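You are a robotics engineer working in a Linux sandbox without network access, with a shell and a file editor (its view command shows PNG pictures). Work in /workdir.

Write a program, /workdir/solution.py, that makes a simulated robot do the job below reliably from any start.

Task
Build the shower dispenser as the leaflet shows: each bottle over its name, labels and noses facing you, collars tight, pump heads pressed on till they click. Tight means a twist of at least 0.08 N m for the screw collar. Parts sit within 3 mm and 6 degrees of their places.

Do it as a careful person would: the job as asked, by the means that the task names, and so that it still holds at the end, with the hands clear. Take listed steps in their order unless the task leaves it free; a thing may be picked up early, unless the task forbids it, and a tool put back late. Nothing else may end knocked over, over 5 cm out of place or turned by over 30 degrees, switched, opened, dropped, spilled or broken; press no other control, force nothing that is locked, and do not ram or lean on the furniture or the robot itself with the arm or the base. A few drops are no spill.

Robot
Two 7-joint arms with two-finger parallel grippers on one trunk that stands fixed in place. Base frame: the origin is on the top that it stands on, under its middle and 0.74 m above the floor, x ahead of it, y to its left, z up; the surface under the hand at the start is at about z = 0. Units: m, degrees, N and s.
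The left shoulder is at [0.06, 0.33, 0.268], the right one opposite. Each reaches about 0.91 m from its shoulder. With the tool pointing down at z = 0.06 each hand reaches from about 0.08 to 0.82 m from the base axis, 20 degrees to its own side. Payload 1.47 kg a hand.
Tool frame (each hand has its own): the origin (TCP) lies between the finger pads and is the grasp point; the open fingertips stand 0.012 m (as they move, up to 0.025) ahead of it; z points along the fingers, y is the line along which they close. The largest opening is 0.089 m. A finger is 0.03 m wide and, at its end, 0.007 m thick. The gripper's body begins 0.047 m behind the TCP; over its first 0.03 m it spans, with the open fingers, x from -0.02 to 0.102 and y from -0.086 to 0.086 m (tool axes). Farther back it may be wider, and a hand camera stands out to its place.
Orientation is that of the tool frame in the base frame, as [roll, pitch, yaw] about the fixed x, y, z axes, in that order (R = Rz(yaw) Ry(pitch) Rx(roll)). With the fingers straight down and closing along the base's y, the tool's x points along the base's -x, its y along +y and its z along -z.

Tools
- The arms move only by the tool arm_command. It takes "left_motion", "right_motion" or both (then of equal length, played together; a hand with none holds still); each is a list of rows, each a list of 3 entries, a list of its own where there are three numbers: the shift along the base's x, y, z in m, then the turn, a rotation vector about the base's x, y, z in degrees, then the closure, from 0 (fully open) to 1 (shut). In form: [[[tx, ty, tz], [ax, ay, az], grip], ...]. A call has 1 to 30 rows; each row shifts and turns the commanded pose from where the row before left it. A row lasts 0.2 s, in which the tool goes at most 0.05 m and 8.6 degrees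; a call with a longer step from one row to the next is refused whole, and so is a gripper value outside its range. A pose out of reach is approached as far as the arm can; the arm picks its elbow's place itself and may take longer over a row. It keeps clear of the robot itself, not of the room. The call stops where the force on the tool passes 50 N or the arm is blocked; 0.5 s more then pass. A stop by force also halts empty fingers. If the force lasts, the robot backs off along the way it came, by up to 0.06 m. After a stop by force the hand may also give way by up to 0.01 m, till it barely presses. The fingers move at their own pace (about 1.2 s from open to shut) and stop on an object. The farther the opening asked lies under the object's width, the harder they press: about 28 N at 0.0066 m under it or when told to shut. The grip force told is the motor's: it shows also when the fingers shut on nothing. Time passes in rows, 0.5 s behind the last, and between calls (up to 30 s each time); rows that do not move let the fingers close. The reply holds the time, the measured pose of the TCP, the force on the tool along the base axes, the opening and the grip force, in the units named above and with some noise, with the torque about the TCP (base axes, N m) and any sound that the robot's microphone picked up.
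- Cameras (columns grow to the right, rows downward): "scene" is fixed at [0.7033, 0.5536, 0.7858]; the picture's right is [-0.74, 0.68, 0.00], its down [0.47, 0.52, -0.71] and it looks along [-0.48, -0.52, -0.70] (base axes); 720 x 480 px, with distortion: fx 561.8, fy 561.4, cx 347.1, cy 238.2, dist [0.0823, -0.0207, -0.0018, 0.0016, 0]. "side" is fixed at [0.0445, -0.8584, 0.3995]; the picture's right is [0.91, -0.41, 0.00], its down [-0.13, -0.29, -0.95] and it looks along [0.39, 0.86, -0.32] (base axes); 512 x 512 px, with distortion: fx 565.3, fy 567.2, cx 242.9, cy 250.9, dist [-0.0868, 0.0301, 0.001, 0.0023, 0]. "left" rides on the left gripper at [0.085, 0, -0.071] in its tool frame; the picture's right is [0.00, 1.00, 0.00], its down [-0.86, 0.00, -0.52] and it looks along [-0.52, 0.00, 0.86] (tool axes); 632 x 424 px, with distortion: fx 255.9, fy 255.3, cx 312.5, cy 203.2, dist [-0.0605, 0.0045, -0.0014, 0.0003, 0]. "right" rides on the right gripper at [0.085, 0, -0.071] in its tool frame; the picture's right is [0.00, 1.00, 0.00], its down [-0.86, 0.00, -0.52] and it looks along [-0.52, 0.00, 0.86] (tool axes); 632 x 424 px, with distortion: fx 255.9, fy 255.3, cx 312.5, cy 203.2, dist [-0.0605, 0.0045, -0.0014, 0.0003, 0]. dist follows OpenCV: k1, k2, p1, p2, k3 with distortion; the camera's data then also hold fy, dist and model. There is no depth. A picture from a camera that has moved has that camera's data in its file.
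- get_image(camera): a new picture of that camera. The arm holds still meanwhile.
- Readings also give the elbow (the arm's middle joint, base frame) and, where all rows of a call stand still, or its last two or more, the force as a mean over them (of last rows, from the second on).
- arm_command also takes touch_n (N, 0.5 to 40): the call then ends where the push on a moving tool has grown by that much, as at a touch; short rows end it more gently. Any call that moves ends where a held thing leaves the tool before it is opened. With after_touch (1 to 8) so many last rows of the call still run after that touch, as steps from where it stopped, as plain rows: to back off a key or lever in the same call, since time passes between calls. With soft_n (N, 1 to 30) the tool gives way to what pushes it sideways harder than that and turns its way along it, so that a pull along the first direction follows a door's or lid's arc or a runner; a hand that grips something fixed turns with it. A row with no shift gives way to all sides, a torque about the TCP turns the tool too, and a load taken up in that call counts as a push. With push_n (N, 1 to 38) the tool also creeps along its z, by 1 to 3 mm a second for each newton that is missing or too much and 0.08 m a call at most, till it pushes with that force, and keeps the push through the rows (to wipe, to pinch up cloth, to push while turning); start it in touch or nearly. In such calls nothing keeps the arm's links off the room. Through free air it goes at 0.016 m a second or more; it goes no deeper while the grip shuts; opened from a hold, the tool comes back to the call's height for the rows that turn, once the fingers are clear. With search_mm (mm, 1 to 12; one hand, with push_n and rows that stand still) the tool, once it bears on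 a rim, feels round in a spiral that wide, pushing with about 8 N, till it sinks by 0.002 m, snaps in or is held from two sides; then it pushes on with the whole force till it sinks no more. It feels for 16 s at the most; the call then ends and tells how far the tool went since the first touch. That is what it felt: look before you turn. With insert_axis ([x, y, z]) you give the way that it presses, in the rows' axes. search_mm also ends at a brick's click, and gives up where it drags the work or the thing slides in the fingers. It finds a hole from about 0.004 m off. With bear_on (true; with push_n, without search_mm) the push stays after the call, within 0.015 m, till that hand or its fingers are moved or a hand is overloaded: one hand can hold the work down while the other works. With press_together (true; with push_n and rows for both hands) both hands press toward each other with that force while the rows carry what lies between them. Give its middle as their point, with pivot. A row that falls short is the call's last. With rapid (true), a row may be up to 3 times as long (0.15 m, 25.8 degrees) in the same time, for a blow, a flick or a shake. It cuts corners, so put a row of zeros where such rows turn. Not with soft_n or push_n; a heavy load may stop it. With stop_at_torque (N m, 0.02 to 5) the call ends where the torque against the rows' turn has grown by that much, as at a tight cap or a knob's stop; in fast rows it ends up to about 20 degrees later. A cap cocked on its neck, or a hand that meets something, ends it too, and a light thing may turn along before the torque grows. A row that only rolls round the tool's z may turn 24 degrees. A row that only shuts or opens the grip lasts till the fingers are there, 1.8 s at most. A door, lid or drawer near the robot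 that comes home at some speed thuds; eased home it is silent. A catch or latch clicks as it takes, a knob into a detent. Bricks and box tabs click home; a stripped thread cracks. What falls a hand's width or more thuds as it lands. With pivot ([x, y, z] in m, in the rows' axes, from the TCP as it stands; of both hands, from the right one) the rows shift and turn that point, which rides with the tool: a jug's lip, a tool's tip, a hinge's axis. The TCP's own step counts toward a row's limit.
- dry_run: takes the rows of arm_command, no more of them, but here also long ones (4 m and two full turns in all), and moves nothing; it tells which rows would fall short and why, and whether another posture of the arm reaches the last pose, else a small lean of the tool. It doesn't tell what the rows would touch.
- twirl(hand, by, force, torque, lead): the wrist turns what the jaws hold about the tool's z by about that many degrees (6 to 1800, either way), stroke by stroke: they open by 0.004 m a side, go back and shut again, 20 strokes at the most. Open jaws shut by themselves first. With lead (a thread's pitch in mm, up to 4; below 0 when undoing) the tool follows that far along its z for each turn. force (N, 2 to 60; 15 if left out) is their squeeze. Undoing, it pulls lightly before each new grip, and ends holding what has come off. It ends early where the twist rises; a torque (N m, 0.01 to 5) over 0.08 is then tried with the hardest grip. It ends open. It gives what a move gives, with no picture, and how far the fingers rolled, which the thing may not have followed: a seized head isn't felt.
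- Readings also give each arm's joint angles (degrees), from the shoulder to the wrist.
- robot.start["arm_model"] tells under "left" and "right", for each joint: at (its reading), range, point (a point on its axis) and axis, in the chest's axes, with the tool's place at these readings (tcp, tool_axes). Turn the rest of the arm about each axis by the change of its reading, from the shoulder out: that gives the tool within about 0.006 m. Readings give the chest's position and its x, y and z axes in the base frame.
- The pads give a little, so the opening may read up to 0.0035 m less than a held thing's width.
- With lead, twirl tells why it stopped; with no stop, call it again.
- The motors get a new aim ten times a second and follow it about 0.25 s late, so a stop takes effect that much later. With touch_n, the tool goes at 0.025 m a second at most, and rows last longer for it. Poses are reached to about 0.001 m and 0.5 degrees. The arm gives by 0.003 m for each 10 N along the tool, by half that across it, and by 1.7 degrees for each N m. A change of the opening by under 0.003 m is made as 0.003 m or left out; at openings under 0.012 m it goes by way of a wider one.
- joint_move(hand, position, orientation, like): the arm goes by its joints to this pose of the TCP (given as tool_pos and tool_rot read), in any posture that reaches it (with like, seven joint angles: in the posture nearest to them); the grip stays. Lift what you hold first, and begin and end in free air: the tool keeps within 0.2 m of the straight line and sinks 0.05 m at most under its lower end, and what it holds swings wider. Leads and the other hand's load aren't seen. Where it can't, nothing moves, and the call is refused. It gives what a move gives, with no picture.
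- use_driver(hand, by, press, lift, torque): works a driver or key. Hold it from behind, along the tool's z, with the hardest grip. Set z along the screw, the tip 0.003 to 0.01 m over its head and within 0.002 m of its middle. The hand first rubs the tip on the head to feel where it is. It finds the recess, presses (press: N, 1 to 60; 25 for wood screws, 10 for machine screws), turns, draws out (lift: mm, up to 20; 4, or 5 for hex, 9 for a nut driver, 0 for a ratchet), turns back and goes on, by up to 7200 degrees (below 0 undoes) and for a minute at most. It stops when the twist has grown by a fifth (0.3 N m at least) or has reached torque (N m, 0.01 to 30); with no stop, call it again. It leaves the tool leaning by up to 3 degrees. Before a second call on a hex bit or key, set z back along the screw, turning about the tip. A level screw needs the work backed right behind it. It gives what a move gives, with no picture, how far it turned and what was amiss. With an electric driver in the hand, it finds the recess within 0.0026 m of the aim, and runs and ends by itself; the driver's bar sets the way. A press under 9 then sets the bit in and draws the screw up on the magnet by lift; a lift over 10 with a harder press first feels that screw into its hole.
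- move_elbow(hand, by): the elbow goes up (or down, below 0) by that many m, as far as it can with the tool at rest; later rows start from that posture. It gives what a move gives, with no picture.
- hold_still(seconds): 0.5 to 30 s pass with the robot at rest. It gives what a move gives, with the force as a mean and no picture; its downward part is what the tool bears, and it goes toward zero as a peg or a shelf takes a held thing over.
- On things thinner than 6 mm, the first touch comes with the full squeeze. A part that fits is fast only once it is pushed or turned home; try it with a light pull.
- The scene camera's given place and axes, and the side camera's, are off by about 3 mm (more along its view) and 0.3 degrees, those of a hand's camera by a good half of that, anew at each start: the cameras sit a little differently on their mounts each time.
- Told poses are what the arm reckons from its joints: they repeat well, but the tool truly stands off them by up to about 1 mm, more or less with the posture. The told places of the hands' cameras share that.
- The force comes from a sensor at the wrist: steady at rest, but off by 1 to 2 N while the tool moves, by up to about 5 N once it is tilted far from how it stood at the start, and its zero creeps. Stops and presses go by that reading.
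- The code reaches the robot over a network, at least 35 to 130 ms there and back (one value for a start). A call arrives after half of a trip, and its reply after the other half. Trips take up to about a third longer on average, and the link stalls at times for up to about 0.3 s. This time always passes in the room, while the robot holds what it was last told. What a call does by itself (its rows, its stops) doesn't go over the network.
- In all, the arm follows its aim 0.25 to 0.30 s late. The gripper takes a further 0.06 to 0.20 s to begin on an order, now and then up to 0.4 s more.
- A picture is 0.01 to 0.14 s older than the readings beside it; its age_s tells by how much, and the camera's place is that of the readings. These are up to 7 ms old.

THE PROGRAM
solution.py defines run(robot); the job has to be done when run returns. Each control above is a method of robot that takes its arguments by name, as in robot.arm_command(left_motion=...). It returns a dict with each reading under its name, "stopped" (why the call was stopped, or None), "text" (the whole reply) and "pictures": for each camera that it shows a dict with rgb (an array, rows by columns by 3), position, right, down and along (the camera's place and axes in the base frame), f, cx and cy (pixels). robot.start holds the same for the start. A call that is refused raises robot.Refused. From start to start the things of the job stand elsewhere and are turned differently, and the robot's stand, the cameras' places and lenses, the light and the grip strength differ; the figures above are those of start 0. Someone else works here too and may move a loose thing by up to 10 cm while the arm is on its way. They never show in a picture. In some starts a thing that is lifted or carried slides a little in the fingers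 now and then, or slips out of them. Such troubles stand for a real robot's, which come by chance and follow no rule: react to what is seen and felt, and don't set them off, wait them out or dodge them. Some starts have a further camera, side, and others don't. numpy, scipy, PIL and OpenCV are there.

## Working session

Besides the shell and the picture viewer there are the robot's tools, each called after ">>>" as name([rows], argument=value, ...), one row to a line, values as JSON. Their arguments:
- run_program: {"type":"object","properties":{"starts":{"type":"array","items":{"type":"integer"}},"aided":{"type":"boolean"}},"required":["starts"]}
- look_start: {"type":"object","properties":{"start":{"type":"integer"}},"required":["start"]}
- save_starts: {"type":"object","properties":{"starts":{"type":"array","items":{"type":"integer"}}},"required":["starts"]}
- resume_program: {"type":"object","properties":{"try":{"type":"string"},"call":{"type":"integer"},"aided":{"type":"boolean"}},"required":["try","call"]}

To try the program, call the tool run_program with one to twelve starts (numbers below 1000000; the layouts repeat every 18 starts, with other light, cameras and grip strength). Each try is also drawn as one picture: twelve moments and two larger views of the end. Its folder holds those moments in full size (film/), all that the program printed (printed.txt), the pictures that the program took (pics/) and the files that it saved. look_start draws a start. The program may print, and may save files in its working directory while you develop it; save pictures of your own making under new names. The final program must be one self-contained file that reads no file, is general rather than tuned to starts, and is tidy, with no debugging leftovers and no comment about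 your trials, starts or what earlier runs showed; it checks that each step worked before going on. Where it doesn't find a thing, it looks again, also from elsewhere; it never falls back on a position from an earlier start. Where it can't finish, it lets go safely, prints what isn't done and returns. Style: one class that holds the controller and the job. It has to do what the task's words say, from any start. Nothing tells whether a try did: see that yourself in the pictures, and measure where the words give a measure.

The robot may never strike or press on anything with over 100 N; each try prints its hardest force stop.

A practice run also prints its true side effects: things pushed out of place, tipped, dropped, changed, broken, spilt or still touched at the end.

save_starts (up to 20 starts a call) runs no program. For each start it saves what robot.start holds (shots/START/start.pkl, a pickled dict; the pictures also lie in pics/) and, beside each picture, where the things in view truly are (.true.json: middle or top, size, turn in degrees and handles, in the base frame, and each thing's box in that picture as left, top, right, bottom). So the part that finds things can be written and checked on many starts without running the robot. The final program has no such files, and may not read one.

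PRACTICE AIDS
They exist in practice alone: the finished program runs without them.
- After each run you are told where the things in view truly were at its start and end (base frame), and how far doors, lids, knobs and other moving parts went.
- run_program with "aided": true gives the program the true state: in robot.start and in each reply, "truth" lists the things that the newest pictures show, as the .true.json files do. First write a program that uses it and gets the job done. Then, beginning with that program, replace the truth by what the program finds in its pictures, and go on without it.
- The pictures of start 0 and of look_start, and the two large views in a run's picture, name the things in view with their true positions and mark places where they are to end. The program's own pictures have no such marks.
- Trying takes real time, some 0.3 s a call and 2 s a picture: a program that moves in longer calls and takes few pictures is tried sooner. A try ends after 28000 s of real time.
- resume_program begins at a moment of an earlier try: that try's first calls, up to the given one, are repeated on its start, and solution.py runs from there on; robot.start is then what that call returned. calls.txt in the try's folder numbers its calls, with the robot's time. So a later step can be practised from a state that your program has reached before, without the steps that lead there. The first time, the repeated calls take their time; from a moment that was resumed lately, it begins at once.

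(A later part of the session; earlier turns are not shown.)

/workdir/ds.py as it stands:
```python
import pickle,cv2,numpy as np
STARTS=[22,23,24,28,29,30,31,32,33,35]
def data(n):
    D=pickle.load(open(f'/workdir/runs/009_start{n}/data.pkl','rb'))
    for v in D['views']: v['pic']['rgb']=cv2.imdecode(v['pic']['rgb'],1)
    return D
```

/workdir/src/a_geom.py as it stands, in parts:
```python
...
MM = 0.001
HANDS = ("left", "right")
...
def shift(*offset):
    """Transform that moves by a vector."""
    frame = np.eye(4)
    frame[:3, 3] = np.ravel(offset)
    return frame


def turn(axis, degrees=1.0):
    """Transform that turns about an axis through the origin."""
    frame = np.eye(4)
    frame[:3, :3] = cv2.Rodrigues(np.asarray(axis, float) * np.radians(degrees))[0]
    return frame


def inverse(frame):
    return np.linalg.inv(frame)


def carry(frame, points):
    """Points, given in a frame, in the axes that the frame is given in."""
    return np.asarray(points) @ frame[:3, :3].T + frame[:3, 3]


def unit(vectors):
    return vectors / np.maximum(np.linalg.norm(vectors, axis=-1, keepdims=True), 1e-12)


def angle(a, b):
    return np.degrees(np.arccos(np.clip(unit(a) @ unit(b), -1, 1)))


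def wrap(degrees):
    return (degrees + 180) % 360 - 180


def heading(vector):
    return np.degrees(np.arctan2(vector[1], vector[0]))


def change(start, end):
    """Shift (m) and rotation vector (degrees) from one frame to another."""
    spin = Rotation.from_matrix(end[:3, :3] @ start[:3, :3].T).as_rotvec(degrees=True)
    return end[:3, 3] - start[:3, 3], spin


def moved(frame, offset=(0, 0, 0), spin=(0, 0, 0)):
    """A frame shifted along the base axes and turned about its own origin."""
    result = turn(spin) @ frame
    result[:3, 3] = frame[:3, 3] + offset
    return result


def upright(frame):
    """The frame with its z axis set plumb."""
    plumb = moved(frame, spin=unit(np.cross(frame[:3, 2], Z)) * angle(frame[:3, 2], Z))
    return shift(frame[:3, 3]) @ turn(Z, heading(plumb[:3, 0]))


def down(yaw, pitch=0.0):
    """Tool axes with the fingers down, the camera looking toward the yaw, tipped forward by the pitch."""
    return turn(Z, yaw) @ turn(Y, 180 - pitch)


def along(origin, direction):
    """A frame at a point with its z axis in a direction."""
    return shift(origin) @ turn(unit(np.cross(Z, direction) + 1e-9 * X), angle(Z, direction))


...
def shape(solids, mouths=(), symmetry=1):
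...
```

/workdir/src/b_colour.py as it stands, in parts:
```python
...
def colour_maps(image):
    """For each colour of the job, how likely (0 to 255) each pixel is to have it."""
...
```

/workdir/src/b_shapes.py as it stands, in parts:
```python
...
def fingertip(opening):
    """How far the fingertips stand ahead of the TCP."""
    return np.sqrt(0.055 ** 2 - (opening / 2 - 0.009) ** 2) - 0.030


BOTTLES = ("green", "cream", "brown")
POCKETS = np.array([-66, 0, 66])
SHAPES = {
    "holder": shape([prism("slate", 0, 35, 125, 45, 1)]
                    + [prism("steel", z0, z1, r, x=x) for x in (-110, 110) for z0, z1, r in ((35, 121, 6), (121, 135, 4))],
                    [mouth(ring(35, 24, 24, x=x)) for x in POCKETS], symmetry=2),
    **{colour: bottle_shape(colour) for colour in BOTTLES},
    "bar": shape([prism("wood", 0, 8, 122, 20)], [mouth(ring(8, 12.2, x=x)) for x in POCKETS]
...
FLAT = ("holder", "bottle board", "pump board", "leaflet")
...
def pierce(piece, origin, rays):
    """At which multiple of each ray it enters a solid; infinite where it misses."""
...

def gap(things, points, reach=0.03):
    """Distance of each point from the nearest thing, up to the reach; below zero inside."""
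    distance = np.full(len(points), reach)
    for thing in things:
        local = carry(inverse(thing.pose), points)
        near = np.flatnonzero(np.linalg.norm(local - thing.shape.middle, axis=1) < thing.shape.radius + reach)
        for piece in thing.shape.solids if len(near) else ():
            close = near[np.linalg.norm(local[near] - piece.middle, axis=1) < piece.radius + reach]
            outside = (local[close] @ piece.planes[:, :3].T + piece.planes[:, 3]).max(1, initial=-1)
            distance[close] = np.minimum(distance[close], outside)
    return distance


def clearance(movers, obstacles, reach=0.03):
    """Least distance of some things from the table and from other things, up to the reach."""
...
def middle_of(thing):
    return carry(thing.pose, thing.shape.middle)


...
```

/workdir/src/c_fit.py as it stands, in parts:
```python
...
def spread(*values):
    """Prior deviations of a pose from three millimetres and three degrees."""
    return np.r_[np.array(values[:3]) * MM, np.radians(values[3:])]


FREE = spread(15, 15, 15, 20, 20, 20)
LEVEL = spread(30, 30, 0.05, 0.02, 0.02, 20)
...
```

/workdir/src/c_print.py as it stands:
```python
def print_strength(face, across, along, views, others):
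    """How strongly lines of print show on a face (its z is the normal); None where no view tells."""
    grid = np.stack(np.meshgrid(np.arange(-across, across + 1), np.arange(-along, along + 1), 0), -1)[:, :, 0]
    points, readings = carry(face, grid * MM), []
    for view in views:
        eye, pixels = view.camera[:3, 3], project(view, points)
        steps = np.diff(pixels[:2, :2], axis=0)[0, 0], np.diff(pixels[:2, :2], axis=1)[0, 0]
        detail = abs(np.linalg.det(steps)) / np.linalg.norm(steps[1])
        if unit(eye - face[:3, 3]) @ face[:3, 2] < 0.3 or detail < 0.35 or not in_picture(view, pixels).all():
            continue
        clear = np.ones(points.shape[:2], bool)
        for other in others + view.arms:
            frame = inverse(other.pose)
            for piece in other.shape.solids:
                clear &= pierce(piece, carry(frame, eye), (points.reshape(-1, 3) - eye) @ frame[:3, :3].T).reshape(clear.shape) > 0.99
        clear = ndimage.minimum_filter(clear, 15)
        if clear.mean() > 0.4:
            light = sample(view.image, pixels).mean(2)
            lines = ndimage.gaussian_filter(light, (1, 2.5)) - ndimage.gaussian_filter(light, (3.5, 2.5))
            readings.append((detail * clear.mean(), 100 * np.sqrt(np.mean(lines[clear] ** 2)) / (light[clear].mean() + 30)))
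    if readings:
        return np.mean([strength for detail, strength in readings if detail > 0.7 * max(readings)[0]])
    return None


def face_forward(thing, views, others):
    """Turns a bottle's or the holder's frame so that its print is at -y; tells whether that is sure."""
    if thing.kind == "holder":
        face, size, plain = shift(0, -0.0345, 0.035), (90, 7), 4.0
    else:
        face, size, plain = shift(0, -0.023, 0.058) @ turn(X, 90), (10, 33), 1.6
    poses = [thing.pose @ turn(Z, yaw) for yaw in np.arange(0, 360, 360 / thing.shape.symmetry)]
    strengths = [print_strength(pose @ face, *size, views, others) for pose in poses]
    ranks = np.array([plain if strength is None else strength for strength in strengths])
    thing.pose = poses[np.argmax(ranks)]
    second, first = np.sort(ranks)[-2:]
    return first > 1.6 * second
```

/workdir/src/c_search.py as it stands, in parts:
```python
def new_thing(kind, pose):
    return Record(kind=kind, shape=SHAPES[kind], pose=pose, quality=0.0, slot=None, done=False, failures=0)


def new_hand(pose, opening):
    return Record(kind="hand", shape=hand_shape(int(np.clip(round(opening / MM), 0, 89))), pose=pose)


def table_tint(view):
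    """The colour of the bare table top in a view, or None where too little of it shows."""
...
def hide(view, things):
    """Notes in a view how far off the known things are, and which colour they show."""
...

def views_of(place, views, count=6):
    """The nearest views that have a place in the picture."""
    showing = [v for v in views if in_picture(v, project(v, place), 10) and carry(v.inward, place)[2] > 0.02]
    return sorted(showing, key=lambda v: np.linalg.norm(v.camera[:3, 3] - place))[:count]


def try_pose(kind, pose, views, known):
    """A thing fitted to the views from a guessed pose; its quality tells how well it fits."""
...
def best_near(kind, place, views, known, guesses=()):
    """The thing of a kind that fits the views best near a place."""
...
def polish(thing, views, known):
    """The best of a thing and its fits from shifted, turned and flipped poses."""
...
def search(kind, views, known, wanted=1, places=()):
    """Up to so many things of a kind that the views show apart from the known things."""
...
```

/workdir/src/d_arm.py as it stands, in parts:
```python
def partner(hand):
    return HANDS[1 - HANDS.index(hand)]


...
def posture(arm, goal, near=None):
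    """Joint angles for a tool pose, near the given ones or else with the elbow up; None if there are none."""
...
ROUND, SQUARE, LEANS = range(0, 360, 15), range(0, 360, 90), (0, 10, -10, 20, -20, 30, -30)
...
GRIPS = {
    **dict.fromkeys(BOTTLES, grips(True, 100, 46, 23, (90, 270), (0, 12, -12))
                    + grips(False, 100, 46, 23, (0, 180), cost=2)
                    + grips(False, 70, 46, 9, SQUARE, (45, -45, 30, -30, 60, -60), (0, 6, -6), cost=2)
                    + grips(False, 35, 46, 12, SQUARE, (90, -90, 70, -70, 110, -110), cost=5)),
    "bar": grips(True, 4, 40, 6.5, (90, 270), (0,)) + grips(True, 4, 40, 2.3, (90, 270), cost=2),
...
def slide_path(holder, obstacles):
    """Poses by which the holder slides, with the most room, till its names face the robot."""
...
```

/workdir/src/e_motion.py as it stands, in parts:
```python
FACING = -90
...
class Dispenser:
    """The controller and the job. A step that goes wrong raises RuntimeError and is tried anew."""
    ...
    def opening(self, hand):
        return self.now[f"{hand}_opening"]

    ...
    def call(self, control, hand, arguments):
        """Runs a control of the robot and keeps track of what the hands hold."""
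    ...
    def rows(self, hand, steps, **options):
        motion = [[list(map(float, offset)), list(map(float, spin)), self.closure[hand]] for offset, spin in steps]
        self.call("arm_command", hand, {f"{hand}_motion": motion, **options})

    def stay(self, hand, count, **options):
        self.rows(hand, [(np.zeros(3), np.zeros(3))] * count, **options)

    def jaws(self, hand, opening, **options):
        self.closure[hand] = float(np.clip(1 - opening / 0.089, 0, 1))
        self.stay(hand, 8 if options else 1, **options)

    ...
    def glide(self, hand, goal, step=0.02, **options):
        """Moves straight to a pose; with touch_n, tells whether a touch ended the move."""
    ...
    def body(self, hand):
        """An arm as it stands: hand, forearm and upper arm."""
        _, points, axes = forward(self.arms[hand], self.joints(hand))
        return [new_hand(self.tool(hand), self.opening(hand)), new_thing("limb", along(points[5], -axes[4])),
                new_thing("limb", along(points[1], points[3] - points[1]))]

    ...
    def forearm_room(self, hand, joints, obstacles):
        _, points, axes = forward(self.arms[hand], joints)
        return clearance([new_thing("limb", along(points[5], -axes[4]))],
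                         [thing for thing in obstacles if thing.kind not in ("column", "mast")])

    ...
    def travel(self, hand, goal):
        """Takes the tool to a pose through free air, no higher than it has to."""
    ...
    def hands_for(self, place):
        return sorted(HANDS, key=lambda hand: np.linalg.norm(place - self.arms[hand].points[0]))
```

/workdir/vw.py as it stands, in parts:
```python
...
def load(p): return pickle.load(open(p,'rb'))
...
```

```bash
cd /workdir && cat src/d_arm.py src/e_motion.py; cat core.py det.py pr.sh
```

```text
def partner(hand):
    return HANDS[1 - HANDS.index(hand)]


def arm_model(start, hand):
    model = start["arm_model"][hand]
    chest, tool = shift(start["chest position"]), shift(model["tcp"])
    chest[:3, :3], tool[:3, :3] = np.transpose(start["chest axes"]), np.transpose(model["tool_axes"])
    return Record(at=np.array(model["at"]), limits=np.array(model["range"]), points=carry(chest, model["point"]),
                  axes=unit(model["axis"] @ chest[:3, :3].T), tool=chest @ tool)


def forward(arm, joints):
    """The tool's pose and each joint's point and axis at some joint angles."""
    frame, points, axes = np.eye(4), [], []
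    for point, axis, by in zip(arm.points, arm.axes, joints - arm.at):
        points.append(carry(frame, point))
        axes.append(frame[:3, :3] @ axis)
        step = turn(axis, by)
        step[:3, 3] = point - step[:3, :3] @ point
        frame = frame @ step
    return frame @ arm.tool, np.array(points), np.array(axes)


def posture(arm, goal, near=None):
    """Joint angles for a tool pose, near the given ones or else with the elbow up; None if there are none."""
    if near is None:
        joints = np.array([heading(goal[:3, 3] - arm.points[0]) * arm.axes[0, 2], -10, 0, 125, 0, 60, 0.0])
        frame, _, axes = forward(arm, joints)
        joints[6] = heading([frame[:3, 0] @ goal[:3, 0], np.cross(frame[:3, 0], goal[:3, 0]) @ axes[6]])
    else:
        joints = near.copy()
    ease = np.array([1, 1, 0.15, 1, 1, 1, 1])
    for _ in range(50):
        frame, points, axes = forward(arm, joints)
        offset, spin = change(frame, goal)
        error = np.r_[offset, 0.3 * np.radians(spin)]
        if np.linalg.norm(error) < 5e-4:
            joints = wrap(joints) if near is None else joints
            spare = np.minimum(joints - arm.limits[:, 0], arm.limits[:, 1] - joints)
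            return joints if (spare > (8, 5, 5, 1, 8, 5, 8)).all() and joints[3] > 25 else None
        slopes = np.vstack([np.cross(axes, frame[:3, 3] - points).T, 0.3 * axes.T]) * ease
        step = np.degrees(ease * (slopes.T @ np.linalg.solve(slopes @ slopes.T + 2e-4 * np.eye(6), error)))
        joints = joints + step * min(1, 30 / np.abs(step).max())
    return None


def grips(final, height, width, bite, closings, tilts=(0,), asides=(0,), cost=0.0):
    """Ways to grip a part across its axis at some height, from millimetres and degrees.

    The bite is how far the fingertips reach past the place of contact. A final grip is one that the part
    can be fitted with.
    """
    ways = []
    for closing, tilt, aside in itertools.product(closings, tilts, asides):
        contact = shift(0, 0, height * MM) @ down(closing - 90, tilt)
        ways.append(Record(final=final, width=width * MM, contact=contact, cost=cost + abs(aside) / 30,
                           frame=contact @ shift(aside * MM, 0, bite * MM - fingertip(width * MM))))
    return ways


ROUND, SQUARE, LEANS = range(0, 360, 15), range(0, 360, 90), (0, 10, -10, 20, -20, 30, -30)
FROM_BELOW = (180, 160, 200, 90, 70, 110, -90, -70, -110)
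GRIPS = {
    **dict.fromkeys(BOTTLES, grips(True, 100, 46, 23, (90, 270), (0, 12, -12))
                    + grips(False, 100, 46, 23, (0, 180), cost=2)
                    + grips(False, 70, 46, 9, SQUARE, (45, -45, 30, -30, 60, -60), (0, 6, -6), cost=2)
                    + grips(False, 35, 46, 12, SQUARE, (90, -90, 70, -70, 110, -110), cost=5)),
    "bar": grips(True, 4, 40, 6.5, (90, 270), (0,)) + grips(True, 4, 40, 2.3, (90, 270), cost=2),
    "pump": grips(True, 9, 14, 4.5, ROUND) + grips(False, -16, 15, 4, ROUND, (90, -90, 70, -70), cost=3),
    "collar": grips(True, 14, 32, 8, ROUND, LEANS[:3]) + grips(True, 18, 32, 5, ROUND, LEANS, cost=0.5)
    + grips(False, 5, 32, 5, ROUND, FROM_BELOW, (0, 9, -9), cost=3),
    "head": grips(True, 17, 24, 9, (0, 180), LEANS) + grips(True, 17, 24, 9, (20, -20, 160, 200), LEANS, cost=0.5)
    + grips(True, 17, 24, 4, (0, 180), cost=1) + grips(False, 5, 16, 4.5, ROUND, FROM_BELOW, (0, 9, -9), cost=3),
}


def slide_path(holder, obstacles):
    """Poses by which the holder slides, with the most room, till its names face the robot."""
    cell, corner = 0.004, np.array([-0.1, -0.6])
    taken = np.zeros((225, 300), np.uint8)
    for thing in obstacles:
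        for piece in thing.shape.solids:
            footprint = ((carry(thing.pose, piece.corners)[:, :2] - corner) / cell).round().astype(np.int32)
            cv2.fillConvexPoly(taken, cv2.convexHull(footprint[:, ::-1].copy()), 1)
    room = cell * (ndimage.distance_transform_edt(1 - taken) - ndimage.distance_transform_edt(taken))
    steps, yaws = np.arange(-12, 13) * 0.015, FACING + np.arange(0, 360, 10)
    places = holder.pose[:2, 3] + np.stack(np.meshgrid(steps, steps, indexing="ij"), -1)
    spots = np.stack(np.meshgrid(np.linspace(-0.125, 0.125, 15), np.linspace(-0.045, 0.045, 5), 0), -1).reshape(-1, 3)
    cells = [(places[:, :, None] + carry(turn(Z, yaw), spots)[:, :2] - corner) / cell for yaw in yaws]
    least = np.array([ndimage.map_coordinates(room, np.moveaxis(c, -1, 0), order=1, cval=-1).min(-1) for c in cells])
    beyond = np.maximum(abs(places - (0.36, 0)) - (0.05, 0.08), 0).sum(-1)
    price = 1 + (np.maximum(0.025 - least, 0) / 0.006) ** 2 + 100 * np.maximum(beyond - 0.08, 0)
    price[:, (0, -1)] = price[:, :, (0, -1)] = np.inf
    ending = np.full(price.shape, np.inf)
    ending[0] = 300 * beyond + 150 * np.maximum(0.05 - least[0], 0)
    moves = [sign * axis for axis in np.eye(3, dtype=int) for sign in (1, -1)]
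    total = ending
    for _ in range(80):
        total = np.minimum.reduce([total] + [np.roll(total + price, -move, (0, 1, 2)) for move in moves])
    path = [np.array([round((heading(holder.pose[:3, 0]) - FACING) / 10) % 36, 12, 12])]
    while total[tuple(path[-1])] < ending[tuple(path[-1])]:
        path.append(min(((path[-1] + move) % price.shape for move in moves),
                        key=lambda node: total[tuple(node)] + price[tuple(node)]))
    return [shift(*places[i, j], 0) @ turn(Z, yaws[k]) for k, i, j in path]


FACING = -90
PARKED = {"left": shift(0.24, 0.5, 0.38) @ down(240), "right": shift(0.24, -0.5, 0.38) @ down(-240)}
SURVEY = ((0.36, -0.05, 90), (0.36, 0.18, 90), (0.45, 0.3, 180), (0.36, 0.17, 270), (0.36, 0.45, 270))
CAMERA_PLACE, CAMERA_SLANT = np.array([0.085, 0, -0.071]), 31
COUNTS = {"leaflet": 1, "holder": 1, "pump board": 1, "bottle board": 1, "pump": 3, "bar": 1,
          "green": 1, "brown": 1, "cream": 1, "collar": 3, "head": 3}
LEAST_QUALITY = {"cream": 0.2, "bottle board": 0.22, "leaflet": 0.25, "bar": 0.25, "pump": 0.25}
SEATS = {**dict.fromkeys(BOTTLES, 0.014), "bar": 0.121, "pump": 0.149, "collar": 0.1405, "head": 0.176}
ENTRIES = {**dict.fromkeys(BOTTLES, (0.036,)), "bar": (0.042,), "pump": (0.135, 0.042), "collar": (0.054,),
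           "head": (0.02,)}
COLLAR_TIGHT, HEAD_HOME = 0.1315, 0.173
STEPS = (BOTTLES, ("bar",), ("pump",), ("collar",), ("head",))


class Dispenser:
    """The controller and the job. A step that goes wrong raises RuntimeError and is tried anew."""

    def __init__(self, robot):
        self.robot, self.now = robot, robot.start
        self.arms = {hand: arm_model(robot.start, hand) for hand in HANDS}
        self.closure = dict.fromkeys(HANDS, 0.0)
        self.loads = {}
        self.trims = {hand: np.eye(4) for hand in HANDS}
        self.tints = {hand: [] for hand in HANDS}
        self.things = [new_thing("column", shift(*arm.points[0, :2], 0)) for arm in self.arms.values()]
        self.things.append(new_thing("mast", shift(0.04, 0, 0)))
        self.holder, self.calibrated, self.surveys, self.views = None, False, 0, []

    # Moving

    def tool(self, hand):
        frame = shift(self.now[f"{hand}_tool_pos"])
        frame[:3, :3] = Rotation.from_euler("xyz", self.now[f"{hand}_tool_rot"], degrees=True).as_matrix()
        return frame

    def joints(self, hand):
        return np.array(self.now[f"{hand}_joint angles"], float)

    def opening(self, hand):
        return self.now[f"{hand}_opening"]

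    def without(self, *things):
        return [other for other in self.things if all(other is not thing for thing in things)]

    def call(self, control, hand, arguments):
        """Runs a control of the robot and keeps track of what the hands hold."""
        self.now = getattr(self.robot, control)(**arguments)
        for holder, load in list(self.loads.items()):
            load.thing.pose = self.tool(holder) @ load.offset
            if self.opening(holder) < 0.004 or (holder == hand and "left the tool" in (self.now["stopped"] or "")):
                del self.loads[holder]
                self.things = self.without(load.thing)
                raise RuntimeError(f"the {load.thing.kind} slipped out of the {holder} hand")

    def rows(self, hand, steps, **options):
        motion = [[list(map(float, offset)), list(map(float, spin)), self.closure[hand]] for offset, spin in steps]
        self.call("arm_command", hand, {f"{hand}_motion": motion, **options})

    def stay(self, hand, count, **options):
        self.rows(hand, [(np.zeros(3), np.zeros(3))] * count, **options)

    def jaws(self, hand, opening, **options):
        self.closure[hand] = float(np.clip(1 - opening / 0.089, 0, 1))
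        self.stay(hand, 8 if options else 1, **options)

    def line(self, hand, goal, step):
        offset, spin = change(self.tool(hand), goal)
        count = int(np.ceil(max(np.linalg.norm(offset) / step, np.linalg.norm(spin) / 5, 1)))
        return [(offset / count, spin / count)] * count

    def glide(self, hand, goal, step=0.02, **options):
        """Moves straight to a pose; with touch_n, tells whether a touch ended the move."""
        steps = self.line(hand, goal, step)
        for first in range(0, len(steps), 30):
            self.rows(hand, steps[first:first + 30], **options)
            if self.now["stopped"] and "touch_n" in options:
                return True
            if self.now["stopped"]:
                raise RuntimeError(f"the {hand} arm was stopped: {self.now['stopped']}")
        return False

    def can_glide(self, hand, goal):
        motion = [[list(map(float, offset)), list(map(float, spin)), self.closure[hand]]
                  for offset, spin in self.line(hand, goal, 0.03)]
        return "every row is in reach" in self.robot.dry_run(**{f"{hand}_motion": motion})

    def body(self, hand):
        """An arm as it stands: hand, forearm and upper arm."""
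        _, points, axes = forward(self.arms[hand], self.joints(hand))
        return [new_hand(self.tool(hand), self.opening(hand)), new_thing("limb", along(points[5], -axes[4])),
                new_thing("limb", along(points[1], points[3] - points[1]))]

    def obstacles(self, hand, *ignored):
        load = [self.loads[hand].thing] if hand in self.loads else []
        return self.without(*load, *ignored) + self.body(partner(hand))

    def room(self, hand, joints, tool=None, obstacles=None):
        """Clearance of an arm and its load in a posture."""
        frame, points, axes = forward(self.arms[hand], joints)
        frame = frame if tool is None else tool
        obstacles = self.obstacles(hand) if obstacles is None else obstacles
        movers = [new_hand(frame, self.opening(hand))]
        if hand in self.loads:
            movers.append(new_thing(self.loads[hand].thing.kind, frame @ self.loads[hand].offset))
        unseen = frame[2, 3] - 0.28 if not self.surveys else 1
        return min(unseen, clearance(movers, obstacles), self.forearm_room(hand, joints, obstacles))

    def forearm_room(self, hand, joints, obstacles):
        _, points, axes = forward(self.arms[hand], joints)
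        return clearance([new_thing("limb", along(points[5], -axes[4]))],
                         [thing for thing in obstacles if thing.kind not in ("column", "mast")])

    def shafts(self, hand, frame, joints, obstacles):
        """Poses and postures in free air that lie straight above a pose."""
        least = min(self.room(hand, joints, frame, obstacles), 0.004) - 0.003
        for rise in np.arange(0, 0.3, 0.02):
            above = moved(frame, rise * Z)
            joints = posture(self.arms[hand], above, joints) if rise else joints
            room = -1 if joints is None else self.room(hand, joints, above, obstacles)
            if room < least:
                return
            if room > 0.018 and round(rise / 0.02) % 2 == 0:
                yield rise, above, joints

    def travel(self, hand, goal):
        """Takes the tool to a pose through free air, no higher than it has to."""
        joints, obstacles = posture(self.arms[hand], goal), self.obstacles(hand)
        if joints is None:
            raise RuntimeError(f"a pose is out of the {hand} arm's reach")
        starts = list(self.shafts(hand, self.tool(hand), self.joints(hand), obstacles))
        ends = list(self.shafts(hand, goal, joints, obstacles))
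        for start, end in sorted(itertools.product(starts, ends), key=lambda pair: pair[0][0] + pair[1][0]):
            shares = np.linspace(0, 1, int(np.abs(end[2] - start[2]).max() / 5) + 3)[1:-1]
            if all(self.room(hand, start[2] + share * (end[2] - start[2]), None, obstacles) > min(
                    0.012 + 0.1 * min(share, 1 - share), 0.028) for share in sorted(shares, key=lambda s: abs(s - 0.5))):
                if start[0]:
                    self.glide(hand, start[1])
                if self.swing(hand, *end[1:]):
                    if end[0]:
                        self.glide(hand, goal)
                    return
                break
        raise RuntimeError(f"the {hand} arm finds no free way")

    def swing(self, hand, goal, joints):
        """Moves by the joints; tells whether the robot would."""
        axes = goal[:3, :3]
        angles = [heading([axes[2, 2], axes[2, 1]]), heading([np.hypot(*axes[:2, 0]), -axes[2, 0]]), heading(axes[:, 0])]
        if np.hypot(*axes[:2, 0]) < 1e-4:
            angles[0], angles[2] = heading([axes[1, 1], -axes[1, 2]]), 0.0
        try:
            self.call("joint_move", hand, dict(hand=hand, position=goal[:3, 3].tolist(),
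                                               orientation=list(map(float, angles)), like=joints.tolist()))
        except self.robot.Refused:
            return False
        if self.now["stopped"]:
            raise RuntimeError(f"the {hand} arm was stopped: {self.now['stopped']}")
        return True

    def park(self, hand):
        if np.linalg.norm(change(self.tool(hand), PARKED[hand])[0]) > 0.02:
            self.travel(hand, PARKED[hand])

    def hands_for(self, place):
        return sorted(HANDS, key=lambda hand: np.linalg.norm(place - self.arms[hand].points[0]))

for f in ('a_geom','b_colour','b_shapes','c_fit','c_search','c_print'): exec(open(f'/workdir/src/{f}.py').read())
np.set_printoptions(linewidth=200,precision=2,suppress=True)
def mkview(v):
    p=v['pic']; cam=shift(p['position']); cam[:3,:3]=Rotation.from_matrix(np.array([p['right'],p['down'],p['along']]).T).as_matrix()
    tool=shift(v['pose'][0]); tool[:3,:3]=v['pose'][1]
    return Record(maps={},rgb=p['rgb'],image=cv2.GaussianBlur(p['rgb'].astype(np.float32),(0,0),.6),told=cam,camera=cam,inward=inverse(cam),focal=np.array([p['f'],p['fy']]),centre=np.array([p['cx'],p['cy']]),dist=np.array(p['dist'],float),hand=v.get('hand'),tool=tool,tag=v.get('tag'),
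       fingers=Record(kind='hand',shape=hand_shape(v['open']),pose=tool))
KIND={'slate holder':'holder','square green bottle':'green','square cream bottle':'cream','square brown bottle':'brown','locking bar':'bar','dip-tube pump':'pump','screw collar':'collar','pump head':'head','dispenser leaflet':'leaflet','pump board':'pump board','bottle board':'bottle board'}
def truthings(T):
    out=[]
    for t in T:
        if t['name'] not in KIND: continue
        k=KIND[t['name']]; s=SHAPES[k]
        out.append(Record(kind=k,shape=s,pose=shift(t['centre'])@turn(Z,t['yaw'])@shift(-s.middle),tilt=t['tilt'],centre=np.array(t['centre']),yaw=t['yaw']))
    return out
def draw(view,things,others,c,half,size=300,rot=True,col=(255,0,255)):
    uv=project(view,np.array(c)); k=2*half/size
    M=np.array([[k,0,uv[0]-half],[0,k,uv[1]-half]])
    im=cv2.warpAffine(np.ascontiguousarray(view.rgb[:,:,::-1]),M,(size,size),flags=cv2.INTER_CUBIC|cv2.WARP_INVERSE_MAP)
    for t in things:
        P,N,C=outline(t,view,[o for o in others if o is not t]+[view.fingers])
        for p in (project(view,P)-uv+half)/k: cv2.circle(im,(int(p[0]*16),int(p[1]*16)),14,col,-1,cv2.LINE_AA,4)
    return im[::-1,::-1].copy() if rot else im
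def labelled(n):
    import ds,pickle
    D=ds.data(n); V=[mkview(v) for v in D['views']]; T=truthings(D['truth']); F=pickle.load(open(f'/workdir/v/fit{n}.pkl','rb'))
    for t,p,q in zip(T,F['poses'],F['q']): t.pose=p; t.q=q
    for v in V: v.camera=v.told@F['trims'][v.hand]; v.inward=inverse(v.camera)
    for h in HANDS:
        tint=np.median([t for t in (table_tint(v) for v in V[:10] if v.hand==h) if t is not None],axis=0)
        for v in V:
            if v.hand==h: v.image*=np.array([1.13,1.03,0.84])/tint
    return V,T
import ds,sys,time
from core import *
def err(t,T):
    c=[o for o in T if o.kind==t.kind]; o=min(c,key=lambda o:np.linalg.norm(middle_of(o)-middle_of(t)))
    rel=inverse(o.pose)@t.pose; sy=t.shape.symmetry
    return np.linalg.norm(middle_of(o)-middle_of(t))*1e3, max(angle(rel[:3,2],Z),abs(wrap(heading(rel[:3,0])*sy))/max(sy,1))
kinds=sys.argv[1].split(',')
for n in map(int,sys.argv[2:]):
    A,T=labelled(n); V=A[:10]
    for v in A: v.maps=colour_maps(v.image)
    known=[new_thing('column',shift(.06,y,0)) for y in(-.33,.33)]+[new_thing('mast',shift(.04,0,0))]; line=''
    for kind,need,cnt in [(k,3 if k in('pump','collar','head') else 1,k!='pump') for k in ('leaflet','holder','pump board','pump','green','brown','bottle board','bar','cream','collar','head')]:
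        if cnt and (kind in kinds or kinds==['all']):
            t0=time.time(); F=search(kind,V,known,need,carry(known[-1].pose,[[0,-.045,.02],[0,.045,.02]]) if kind=='bar' else ()); line+=f' |{kind[:5]} {time.time()-t0:.0f}s'
            if kinds[-1]=='t':
                for t in T:
                    if t.kind==kind:
                        near=views_of(middle_of(t),V); H=np.array([p for g in SIGNS[kind] for p in hints(V,*g)])
                        line+=f" [true {rate(probes(t.shape,.004+.06*t.shape.radius),t.pose[None,:3,:3],t.pose[None,:3,3],near)[0]*100:.0f} q{fit([Record(**vars(t))],near,known,[LEVEL],(2,2))[0]*100:.0f} n{len(near)} hint {np.linalg.norm((H-middle_of(t))[:,:2],axis=1).min()*1e3:.0f}] s{F[0].score*100 if F else 0:.0f}"
            if need>1:
                for v in A: hide(v,known)
                for i,t in enumerate(F):
                    near=views_of(middle_of(t),A,3); F[i]=polish(best_near(kind,carry(t.pose,t.shape.solids[0].middle),near,known,[t.pose]),near,known)
            for t in F[:need+1]:
                e=err(t,T); line+=f" {t.quality*100:.0f}"+('' if e[0]<5 and e[1]<6 else f'({e[0]:.0f},{e[1]:.0f})' if e[0]<60 else 'x')
        known+=[t for t in T if t.kind==kind]
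    print(n,line,flush=True)
d=${1:-$(ls -d runs/* | tail -1)}; echo $d; sed "s/'name': //g;s/'size': \[[^]]*\], //g;s/: the force on the tool changed by[^\"]*//;s/'stops so far[^']*'//" $d/printed.txt | cut -c1-${2:-300}  | grep -v ^stopped; tail -1 $d/calls.txt
```

View /workdir/start0/pics/000_scene.png

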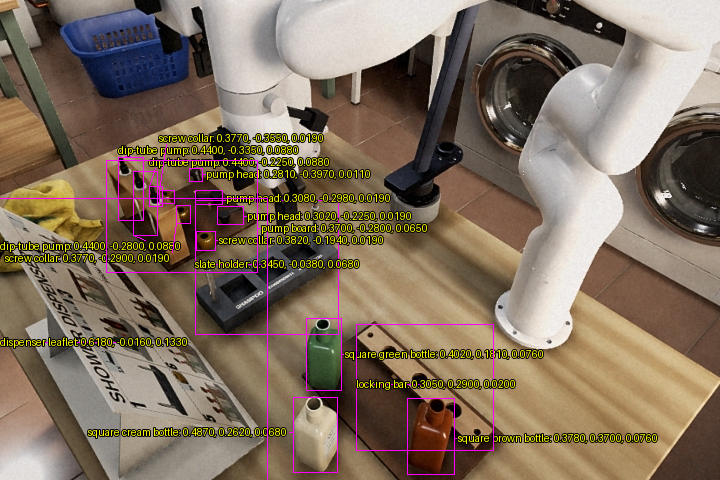

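```bash
cd /workdir && cat ds.py vw.py tr.py; ls runs; cat solution.py | head -70; head -12 src/b_colour.py | cut -c1-100; python -c "
import pickle
s=pickle.load(open('shots/0/start.pkl','rb'))
print(s.keys()); print(s['arm_model']['left'])"
```

```text
import pickle,cv2,numpy as np
STARTS=[22,23,24,28,29,30,31,32,33,35]
def data(n):
    D=pickle.load(open(f'/workdir/runs/009_start{n}/data.pkl','rb'))
    for v in D['views']: v['pic']['rgb']=cv2.imdecode(v['pic']['rgb'],1)
    return D
import pickle,cv2,numpy as np,sys
def load(p): return pickle.load(open(p,'rb'))
def img(p,rot=True):
    a=load(p)['pic']['rgb'][:,:,::-1]
    return np.ascontiguousarray(a[::-1,::-1] if rot else a)
def sheet(ims,cols,out,scale=1):
    h=max(i.shape[0] for i in ims); w=max(i.shape[1] for i in ims)
    ims=[cv2.copyMakeBorder(i,0,h-i.shape[0],0,w-i.shape[1],cv2.BORDER_CONSTANT) for i in ims]
    while len(ims)%cols: ims.append(np.zeros_like(ims[0]))
    a=np.vstack([np.hstack(ims[i:i+cols]) for i in range(0,len(ims),cols)])
    if scale!=1: a=cv2.resize(a,None,fx=scale,fy=scale,interpolation=cv2.INTER_CUBIC if scale>1 else cv2.INTER_AREA)
    cv2.imwrite(out,a)
import json,pickle,os
def truth(n):
    seen={}
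    for c in ['scene','right','left','side']:
        p=f'/workdir/shots/{n}/pics/000_{c}.true.json'
        if not os.path.exists(p): continue
        d=json.load(open(p))
        for t in d['things']:
            seen[(t['name'],tuple(t.get('centre',t.get('top',[]))))]=t
    return [seen[k] for k in sorted(seen)]
002_start1
003_start0
004_start0
005_start0
006_start0
007_start0
008_start3
008_start4
008_start5
009_start22
009_start23
009_start24
009_start28
009_start29
009_start30
009_start31
009_start32
009_start33
009_start35
import numpy as np, cv2, pickle
from scipy.spatial.transform import Rotation as Rot
def down(yaw=0., pitch=0.):
    # yaw 0: camera on robot side looking +x ; pitch>0 tips fingers forward
    return Rot.from_euler('z',yaw,degrees=True).as_matrix() @ Rot.from_euler('y',-pitch,degrees=True).as_matrix() @ np.diag([-1.,1,-1])
class B:
    def __init__(s,robot):
        s.r=robot; s.s=robot.start; s.g={'left':0.,'right':0.}; s.n=0
    def pose(s,h):
        return np.array(s.s[h+'_tool_pos']), Rot.from_euler('xyz',s.s[h+'_tool_rot'],degrees=True).as_matrix()
    def cmd(s,h,rows,**k):
        s.s=s.r.arm_command(**{h+'_motion':rows},**k)
        if s.s['stopped']: print('stopped',s.s['stopped'])
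        return s.s
    def move(s,h,p=None,R=None,g=None,step=0.04,**k):
        p0,R0=s.pose(h)
        p=p0 if p is None else np.array(p,float); R=R0 if R is None else R
        if g is not None: s.g[h]=g
        rv=Rot.from_matrix(R@R0.T).as_rotvec(degrees=True); d=p-p0
        n=int(max(1,np.ceil(np.linalg.norm(d)/step),np.ceil(np.linalg.norm(rv)/8)))
        rows=[[list(d/n),list(rv/n),s.g[h]]]*n
        for i in range(0,n,30): s.cmd(h,rows[i:i+30],**k)
        return s.s
    def grip(s,h,w):
        s.g[h]=float(np.clip(1-w/0.089,0,1)); return s.cmd(h,[[[0,0,0],[0,0,0],s.g[h]]])
    def pic(s,cam,name=None):
        r=s.r.get_image(camera=cam); p=r['pictures'][cam]
        if name:
            pickle.dump({'pic':p,'read':{k:v for k,v in r.items() if k!='pictures'}},open(name+'.pkl','wb'))
        return p
    def campose(s,h,c,R):
        return s.move(h,np.array(c)-R@np.array([0.085,0,-0.071]),R)
    def az(s,h,p):
        return np.degrees(np.arctan2(p[1]-(0.33 if h=='left' else -0.33),p[0]-0.06))
    def yaw(s,h):
        p,R=s.pose(h); return np.degrees(np.arctan2(-R[1,0],-R[0,0]))
    def go(s,h,p,yaw=None,g=None,step=0.04,**k):
        # vertical tool, turning the way the wrist allows
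        p0,R0=s.pose(h); y0=s.yaw(h); p=np.array(p,float)
        if yaw is None: yaw=y0
        a0=s.az(h,p0); a1=s.az(h,p)
        j7=s.s[h+'_joint angles'][6]
        sg=1 if h=='left' else -1
        psi0=(y0-a0)%360; ref=(180+sg*j7)
        psi0+=360*round((ref-psi0)/360)
        turn=((yaw-a1)%360+a1)-(psi0+a0)
        if g is not None: s.g[h]=g
        n=int(max(1,np.ceil(np.linalg.norm(p-p0)/step),np.ceil(abs(turn)/(22 if np.linalg.norm(p-p0)<1e-3 else 8))))
        rows=[];Rp=R0
        res=Rot.from_matrix(down(y0)@R0.T).as_rotvec()
        for i in range(1,n+1):
            Ri=Rot.from_euler('z',turn*i/n,degrees=True).as_matrix()@Rot.from_rotvec(res*i/n).as_matrix()@R0
            rows.append([list((p-p0)/n),list(Rot.from_matrix(Ri@Rp.T).as_rotvec(degrees=True)),s.g[h]]); Rp=Ri
        for i in range(0,n,30): s.cmd(h,rows[i:i+30],**k)
        return s.s
    def rel(s,h,d,n=1,**k):
        return s.cmd(h,[[list(np.array(d,float)/n),[0,0,0],s.g[h]]]*n,**k)
    def say(s,h,tag=''):
        r=s.s; print(tag,r['time'],r[h+'_tool_pos'],r[h+'_tool_rot'],'F',r[h+'_force'],'T',r[h+'_ft_torque'],'o',r[h+'_opening'],r[h+'_grasp_force'],[round(j) for j in r[h+'_joint angles']],[l for l in r['text'].split('\n') if not l.startswith(('left_','right_','chest','time','left joints','right joints'))])
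    def tru(s,name,cam='scene'):
        r=s.r.get_image(camera=cam)
        T=r['truth']; T=T['things'] if isinstance(T,dict) else T
        return [t for t in T if name in t['name']]
def frame(c,yaw):
    R=Rot.from_euler('z',yaw,degrees=True).as_matrix(); c=np.array([c[0],c[1],0.])
    return lambda x,y,z: c+R@np.array([x,y,z])
import numpy as np
from scipy.spatial.transform import Rotation
def skew(a): return np.array([[0,-a[2],a[1]],[a[2],0,-a[0]],[-a[1],a[0],0.]])
class K:
COLOURS = {
    "green": (-1.6, -12.3, 3.3, 6.4, -1.4, -0.0, -13.2, -10.3, -12.7, -12.4),
    "cream": (-2.0, 1.2, 5.2, 9.2, -9.1, -4.6, -5.4, -3.1, -8.7, -13.7),
    "brown": (-6.6, 10.6, -13.9, 4.1, 6.8, -0.9, 2.2, 5.7, 16.5, -6.3),
    "gold": (-11.7, -7.2, -1.5, 3.3, 7.0, 9.1, 1.4, 2.7, -7.5, 13.5),
    "black": (1.2, 0.0, -8.2, -9.7, -5.5, -3.8, -6.8, 8.2, -1.8, -3.6),
    "slate": (2.0, -4.3, -11.1, -4.8, -3.8, -4.0, -3.2, 11.4, -2.1, -3.2),
    "wood": (-5.0, 7.9, -13.7, 8.4, -2.6, 2.1, -0.9, 16.3, -0.5, 11.1),
    "board": (-3.0, 10.2, -8.3, -2.3, -4.3, -23.8, -2.0, 30.1, 16.0, -11.7),
    "white": (0.4, -0.8, 2.3, 3.0, -3.7, -18.6, -3.4, 0.2, 0.1, -17.7),
}

dict_keys(['stopped', 'text', 'time', 'left_tool_pos', 'left_tool_rot', 'left_force', 'left_ft_torque', 'left_opening', 'left_grasp_force', 'left_joint angles', 'left_elbow', 'right_tool_pos', 'right_tool_rot', 'right_force', 'right_ft_torque', 'right_opening', 'right_grasp_force', 'right_joint angles', 'right_elbow', 'chest position', 'chest axes', 'pictures', 'arm_model'])
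{'at': [32.51, -8.93, 7.48, 116.85, 1.22, 72.03, -140.48], 'range': [[-175.0, 175.0], [-116.0, 118.0], [-175.0, 175.0], [-3.0, 181.0], [-175.0, 175.0], [-95.0, 178.0], [-175.0, 175.0]], 'point': [[0.06, 0.33, 0.0], [0.06, 0.33, 0.0], [0.0217, 0.3544, 0.2895], [0.0614, 0.321, 0.2976], [0.33, 0.0972, 0.2654], [0.33, 0.0972, 0.2654], [0.3886, 0.0488, 0.1684]], 'axis': [[0.0, 0.0, -1.0], [0.5375, 0.8433, 0.0], [0.1308, -0.0834, -0.9879], [0.6414, 0.7669, 0.0202], [-0.7335, 0.6054, 0.309], [0.6365, 0.7713, 0.0], [0.0004, -0.0002, 1.0]], 'slides': [False, False, False, False, False, False, False], 'tcp': [0.3885, 0.0489, 0.0186], 'tool_axes': [[-1.0, 0.0002, 0.0004], [0.0002, 1.0, 0.0002], [-0.0004, 0.0002, -1.0]]}
```

```bash
cd /workdir && python - <<'E'
import re
s=open('src/e_motion.py').read()
s=s.replace("along(points[5], -axes[4])","along(points[5], axes[4])")
head=s[:s.index('class Dispenser')]
new_head='''FACING = -90
PARKED = {"left": shift(0.24, 0.5, 0.38) @ down(240), "right": shift(0.24, -0.5, 0.38) @ down(-240)}
SURVEYS = (((0.36, -0.05, 90), (0.36, 0.18, 90), (0.45, 0.3, 180), (0.36, 0.17, 270), (0.36, 0.45, 270)),
           ((0.3, 0.02, 30), (0.48, 0.1, 130), (0.3, 0.12, 180), (0.5, 0.38, 220), (0.28, 0.42, 280)))
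CAMERA_PLACE, CAMERA_SLANT, TABLE_TINT = np.array([0.085, 0, -0.071]), 31, np.array([1.13, 1.03, 0.84])
COUNTS = {"leaflet": 1, "holder": 1, "pump board": 1, "bottle board": 1, "pump": 3, "bar": 1,
          "green": 1, "brown": 1, "cream": 1, "collar": 3, "head": 3}
LEAST_QUALITY = {**dict.fromkeys(COUNTS, 0.27), "cream": 0.2, "bottle board": 0.2, "leaflet": 0.22, "bar": 0.22, "pump": 0.22}
SEATS = {**dict.fromkeys(BOTTLES, 0.014), "bar": 0.121, "pump": 0.149, "collar": 0.1405, "head": 0.18}
ENTRIES = {**dict.fromkeys(BOTTLES, (0.036,)), "bar": (0.042,), "pump": (0.135, 0.042), "collar": (0.054,),
           "head": (0.016,)}
COLLAR_TIGHT, HEAD_HOME = 0.1315, 0.173
STEPS = [*zip(BOTTLES, range(3)), ("bar", 1), *itertools.product(("pump", "collar", "head"), range(3))]


'''
s=s.replace(head,new_head)
s=s.replace("self.holder, self.calibrated, self.surveys, self.views = None, False, 0, []","self.holder, self.calibrated, self.surveys, self.decoys = None, False, 0, []")
s=s.replace('''    def shafts(self''','''    def stance(self, hand, tool, opening, obstacles):
        """Clearance of an empty hand at a pose; below zero where the arm can't get there."""
        joints = posture(self.arms[hand], tool)
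        if joints is None or self.forearm_room(hand, joints, obstacles) < 0.005:
            return -1.0
        return clearance([new_hand(tool, opening)], obstacles)

    def shafts(self''')
s=s.replace('''    def can_glide(self''','''    def lower(self, hand, goal, force=5):
        """Feels its way to a pose; tells whether something holds the tool up."""
        for _ in range(4):
            before = self.force(hand)
            way = unit(change(self.tool(hand), goal)[0])
            if not self.glide(hand, goal, 0.002, touch_n=force):
                return False
            if (before - self.force(hand)) @ way > 0.4 * force:
                break
        return True

    def can_glide(self''')
s=s.replace('''    def without(self''','''    def force(self, hand):
        return np.array(self.now[f"{hand}_force"])

    def without(self''')
open('src/e_motion.py','w').write(s)
E
cat > src/f_see.py <<'E'
    # Seeing

    def picture(self, hand):
        shot = self.robot.get_image(camera=hand)["pictures"][hand]
        told = shift(shot["position"])
        told[:3, :3] = Rotation.from_matrix(np.transpose([shot["right"], shot["down"], shot["along"]])).as_matrix()
        camera = told @ self.trims[hand]
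        view = Record(hand=hand, told=told, camera=camera, inward=inverse(camera), dist=np.array(shot["dist"], float),
                      focal=np.array([shot["f"], shot["fy"]]), centre=np.array([shot["cx"], shot["cy"]]),
                      image=cv2.GaussianBlur(shot["rgb"].astype(np.float32), (0, 0), 0.6),
                      arms=self.body(hand)[:1] + self.body(partner(hand)))
        tint = None if self.surveys else table_tint(view)
        self.tints[hand] += [] if tint is None else [tint]
        self.sort_colours(view)
        return view

    def sort_colours(self, view):
        balance = TABLE_TINT / np.median(self.tints[view.hand] or [TABLE_TINT], axis=0)
        view.maps = colour_maps(view.image * balance.astype(np.float32))

    def look_from(self, hand, poses):
        """Pictures from those of some tool poses that the arm can get to."""
        views = []
        self.park(partner(hand))
        if hand not in self.loads and self.opening(hand) < 0.08:
            self.rise(hand)
            self.jaws(hand, 0.089)
        for pose in poses:
            if self.travel(hand, pose, needed=False):
                views.append(self.picture(hand))
        return views

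    def outlook(self, hand, part, azimuth, slant, nearest):
        """The nearest free tool pose with a clear view of a part from some direction, and its posture."""
        place, obstacles = carry(part.pose, part.shape.solids[0].middle), self.obstacles(hand)
        axes = down(azimuth, slant - CAMERA_SLANT)
        sight = (axes @ turn(Y, -CAMERA_SLANT))[:3, 2]
        if blocked(place - 0.3 * sight, place[None], [t for t in self.without(part) if t.slot is None or part is not self.holder])[0]:
            return None
        for distance in np.arange(nearest, 0.36, 0.03):
            pose = shift(place - distance * sight) @ axes @ shift(-CAMERA_PLACE)
            joints = posture(self.arms[hand], pose)
            if joints is not None and self.room(hand, joints, pose, obstacles) > 0.024:
                return Record(pose=pose, azimuth=azimuth, distance=distance, roll=joints[6])
        return None

    def circle(self, part, hands=None):
        """Close pictures of a part from three sides."""
        nearest = 0.16 + 0.6 * part.shape.radius
        for hand in hands or self.hands_for(middle_of(part)):
            self.park(partner(hand))
            options = [self.outlook(hand, part, azimuth, 36, nearest) for azimuth in range(0, 360, 30)]
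            triples = list(itertools.combinations(sorted(filter(None, options), key=lambda o: o.roll), 3))
            if triples:
                best = max(triples, key=lambda three: min(b.roll - a.roll for a, b in itertools.pairwise(three)) ** 0.3
                           / (0.1 + sum(o.distance for o in three)) / (1 + (three[2].roll - three[0].roll) / 700))
                backward = abs(best[2].roll - self.joints(hand)[6]) < abs(best[0].roll - self.joints(hand)[6])
                views = self.look_from(hand, [o.pose for o in best[::-1 if backward else 1]])
                if len(views) > 1:
                    return views
        raise RuntimeError(f"no camera gets a close view of the {part.kind}")

    def survey(self):
        """Looks over the whole table and finds the things of the job."""
        views = []
        for hand in HANDS:
            self.rise(hand)
        for hand, side in zip(HANDS, (1, -1)):
            height = 0.36 + (0.1 if hand in self.loads else 0)
            views += self.look_from(hand, [shift(x, side * y, height) @ down(side * yaw)
                                           for x, y, yaw in SURVEYS[self.surveys % 2]])
        self.park("right")
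        for view in views:
            self.sort_colours(view)
        self.find_things(views)
        self.surveys += 1
        if self.holder is None:
            raise RuntimeError("the holder wasn't found")
        if not self.calibrated:
            self.calibrate(views)

    def find_things(self, views):
        """Keeps the known things that the views still show, and searches for the others."""
        held = [load.thing for load in self.loads.values()]
        for thing in [t for t in self.without(*held) if t.kind in COUNTS and t.slot is None]:
            again = try_pose(thing.kind, thing.pose, views_of(middle_of(thing), views, 8), self.without(thing))
            if again.quality < max(LEAST_QUALITY[thing.kind], 0.6 * thing.seen):
                self.things = self.without(thing)
            else:
                self.move(thing, again.pose)
        for kind, count in COUNTS.items():
            missing = count - sum(thing.kind == kind for thing in self.things)
            if missing:
                for thing in self.candidates(kind, views, missing)[:missing]:
                    self.adopt(thing, views)
            if kind == "bottle board" and not self.calibrated:
                flat = [thing for thing in self.things if thing.kind in FLAT[:3]]
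                if flat:
                    fit(flat, views, self.things, [LEVEL] * len(flat), (4, 3, 2, 2), trims=self.trims)

    def candidates(self, kind, views, wanted):
        """Things of a kind that the views show, the likeliest first."""
        known = [thing for thing in self.things if kind != "holder" or thing.slot is None]
        found = []
        for pose in stored_poses(kind, known):
            if gap([t for t in known if t.kind == kind], carry(pose, SHAPES[kind].solids[0].middle[None]))[0] > 0.005:
                found.append(try_pose(kind, pose, views_of(pose[:3, 3], views, 8), known))
        found = [thing for thing in found if thing.quality > LEAST_QUALITY[kind]]
        if len(found) < wanted:
            decoys = [middle_of(decoy) for decoy in self.decoys if decoy.kind == kind]
            for thing in search(kind, views, known + found, wanted - len(found) + len(decoys)):
                thing.quality *= 0.75 ** sum(np.linalg.norm(middle_of(thing) - place) < 0.025 for place in decoys)
                found += [thing] * bool(thing.quality > LEAST_QUALITY[kind])
        return sorted(found, key=lambda thing: -thing.quality)

    def adopt(self, thing, views):
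        thing.seen = thing.quality
        if thing.kind == "holder":
            face_forward(thing, views, self.things)
            if self.holder:
                self.move(self.holder, thing.pose)
            self.holder = thing
        self.things.append(thing)

    def move(self, thing, pose):
        """Notes a thing's new pose; what sits in the holder goes along with it."""
        for part in self.things if thing is self.holder else ():
            if part.slot is not None:
                part.pose = pose @ inverse(thing.pose) @ part.pose
        thing.pose = pose

    def calibrate(self, views):
        """Finds how the cameras sit on the hands, and which side of the holder bears the names."""
        for hand in HANDS:
            views = views + self.circle(self.holder, [hand])
        things = [thing for thing in self.things if thing.kind in FLAT[:3] + ("green", "brown", "bar")]
        fit(things, views, self.things, [LEVEL if thing.kind in FLAT else FREE for thing in things], (4, 3, 2, 2, 2),
            trims=self.trims)
        if not face_forward(self.holder, views, self.without(self.holder)):
            raise RuntimeError("the names on the holder can't be made out")
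        self.calibrated = True

    def study(self, part):
        """Measures a loose part from close by, following it if it has been moved."""
        known = self.without(part)
        for _ in range(3):
            views, before = self.circle(part), middle_of(part)
            for view in views:
                hide(view, known)
            place = carry(part.pose, part.shape.solids[0].middle)
            found = polish(best_near(part.kind, place, views, known, [part.pose]), views, known)
            if found.quality < LEAST_QUALITY[part.kind] + 0.05:
                found = max([found] + search(part.kind, views, known), key=lambda thing: thing.quality)
            if found.quality < LEAST_QUALITY[part.kind]:
                break
            part.pose, part.quality = found.pose, found.quality
            if np.linalg.norm(middle_of(part) - before) < 0.04:
                self.settle(part, views)
                if part.kind in BOTTLES and part.pose[2, 2] > 0.9:
                    part.sure = self.read_label(part, views)
                return
        self.things = known
        self.decoys.append(part)
        raise RuntimeError(f"a {part.kind} isn't where it seemed to be")

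    def settle(self, part, views):
        """Sets a part plumb where the pictures allow that as well."""
        flip = turn(X, 180 * (part.pose[2, 2] < 0))
        pivot = shift(part.shape.middle * Z) @ flip
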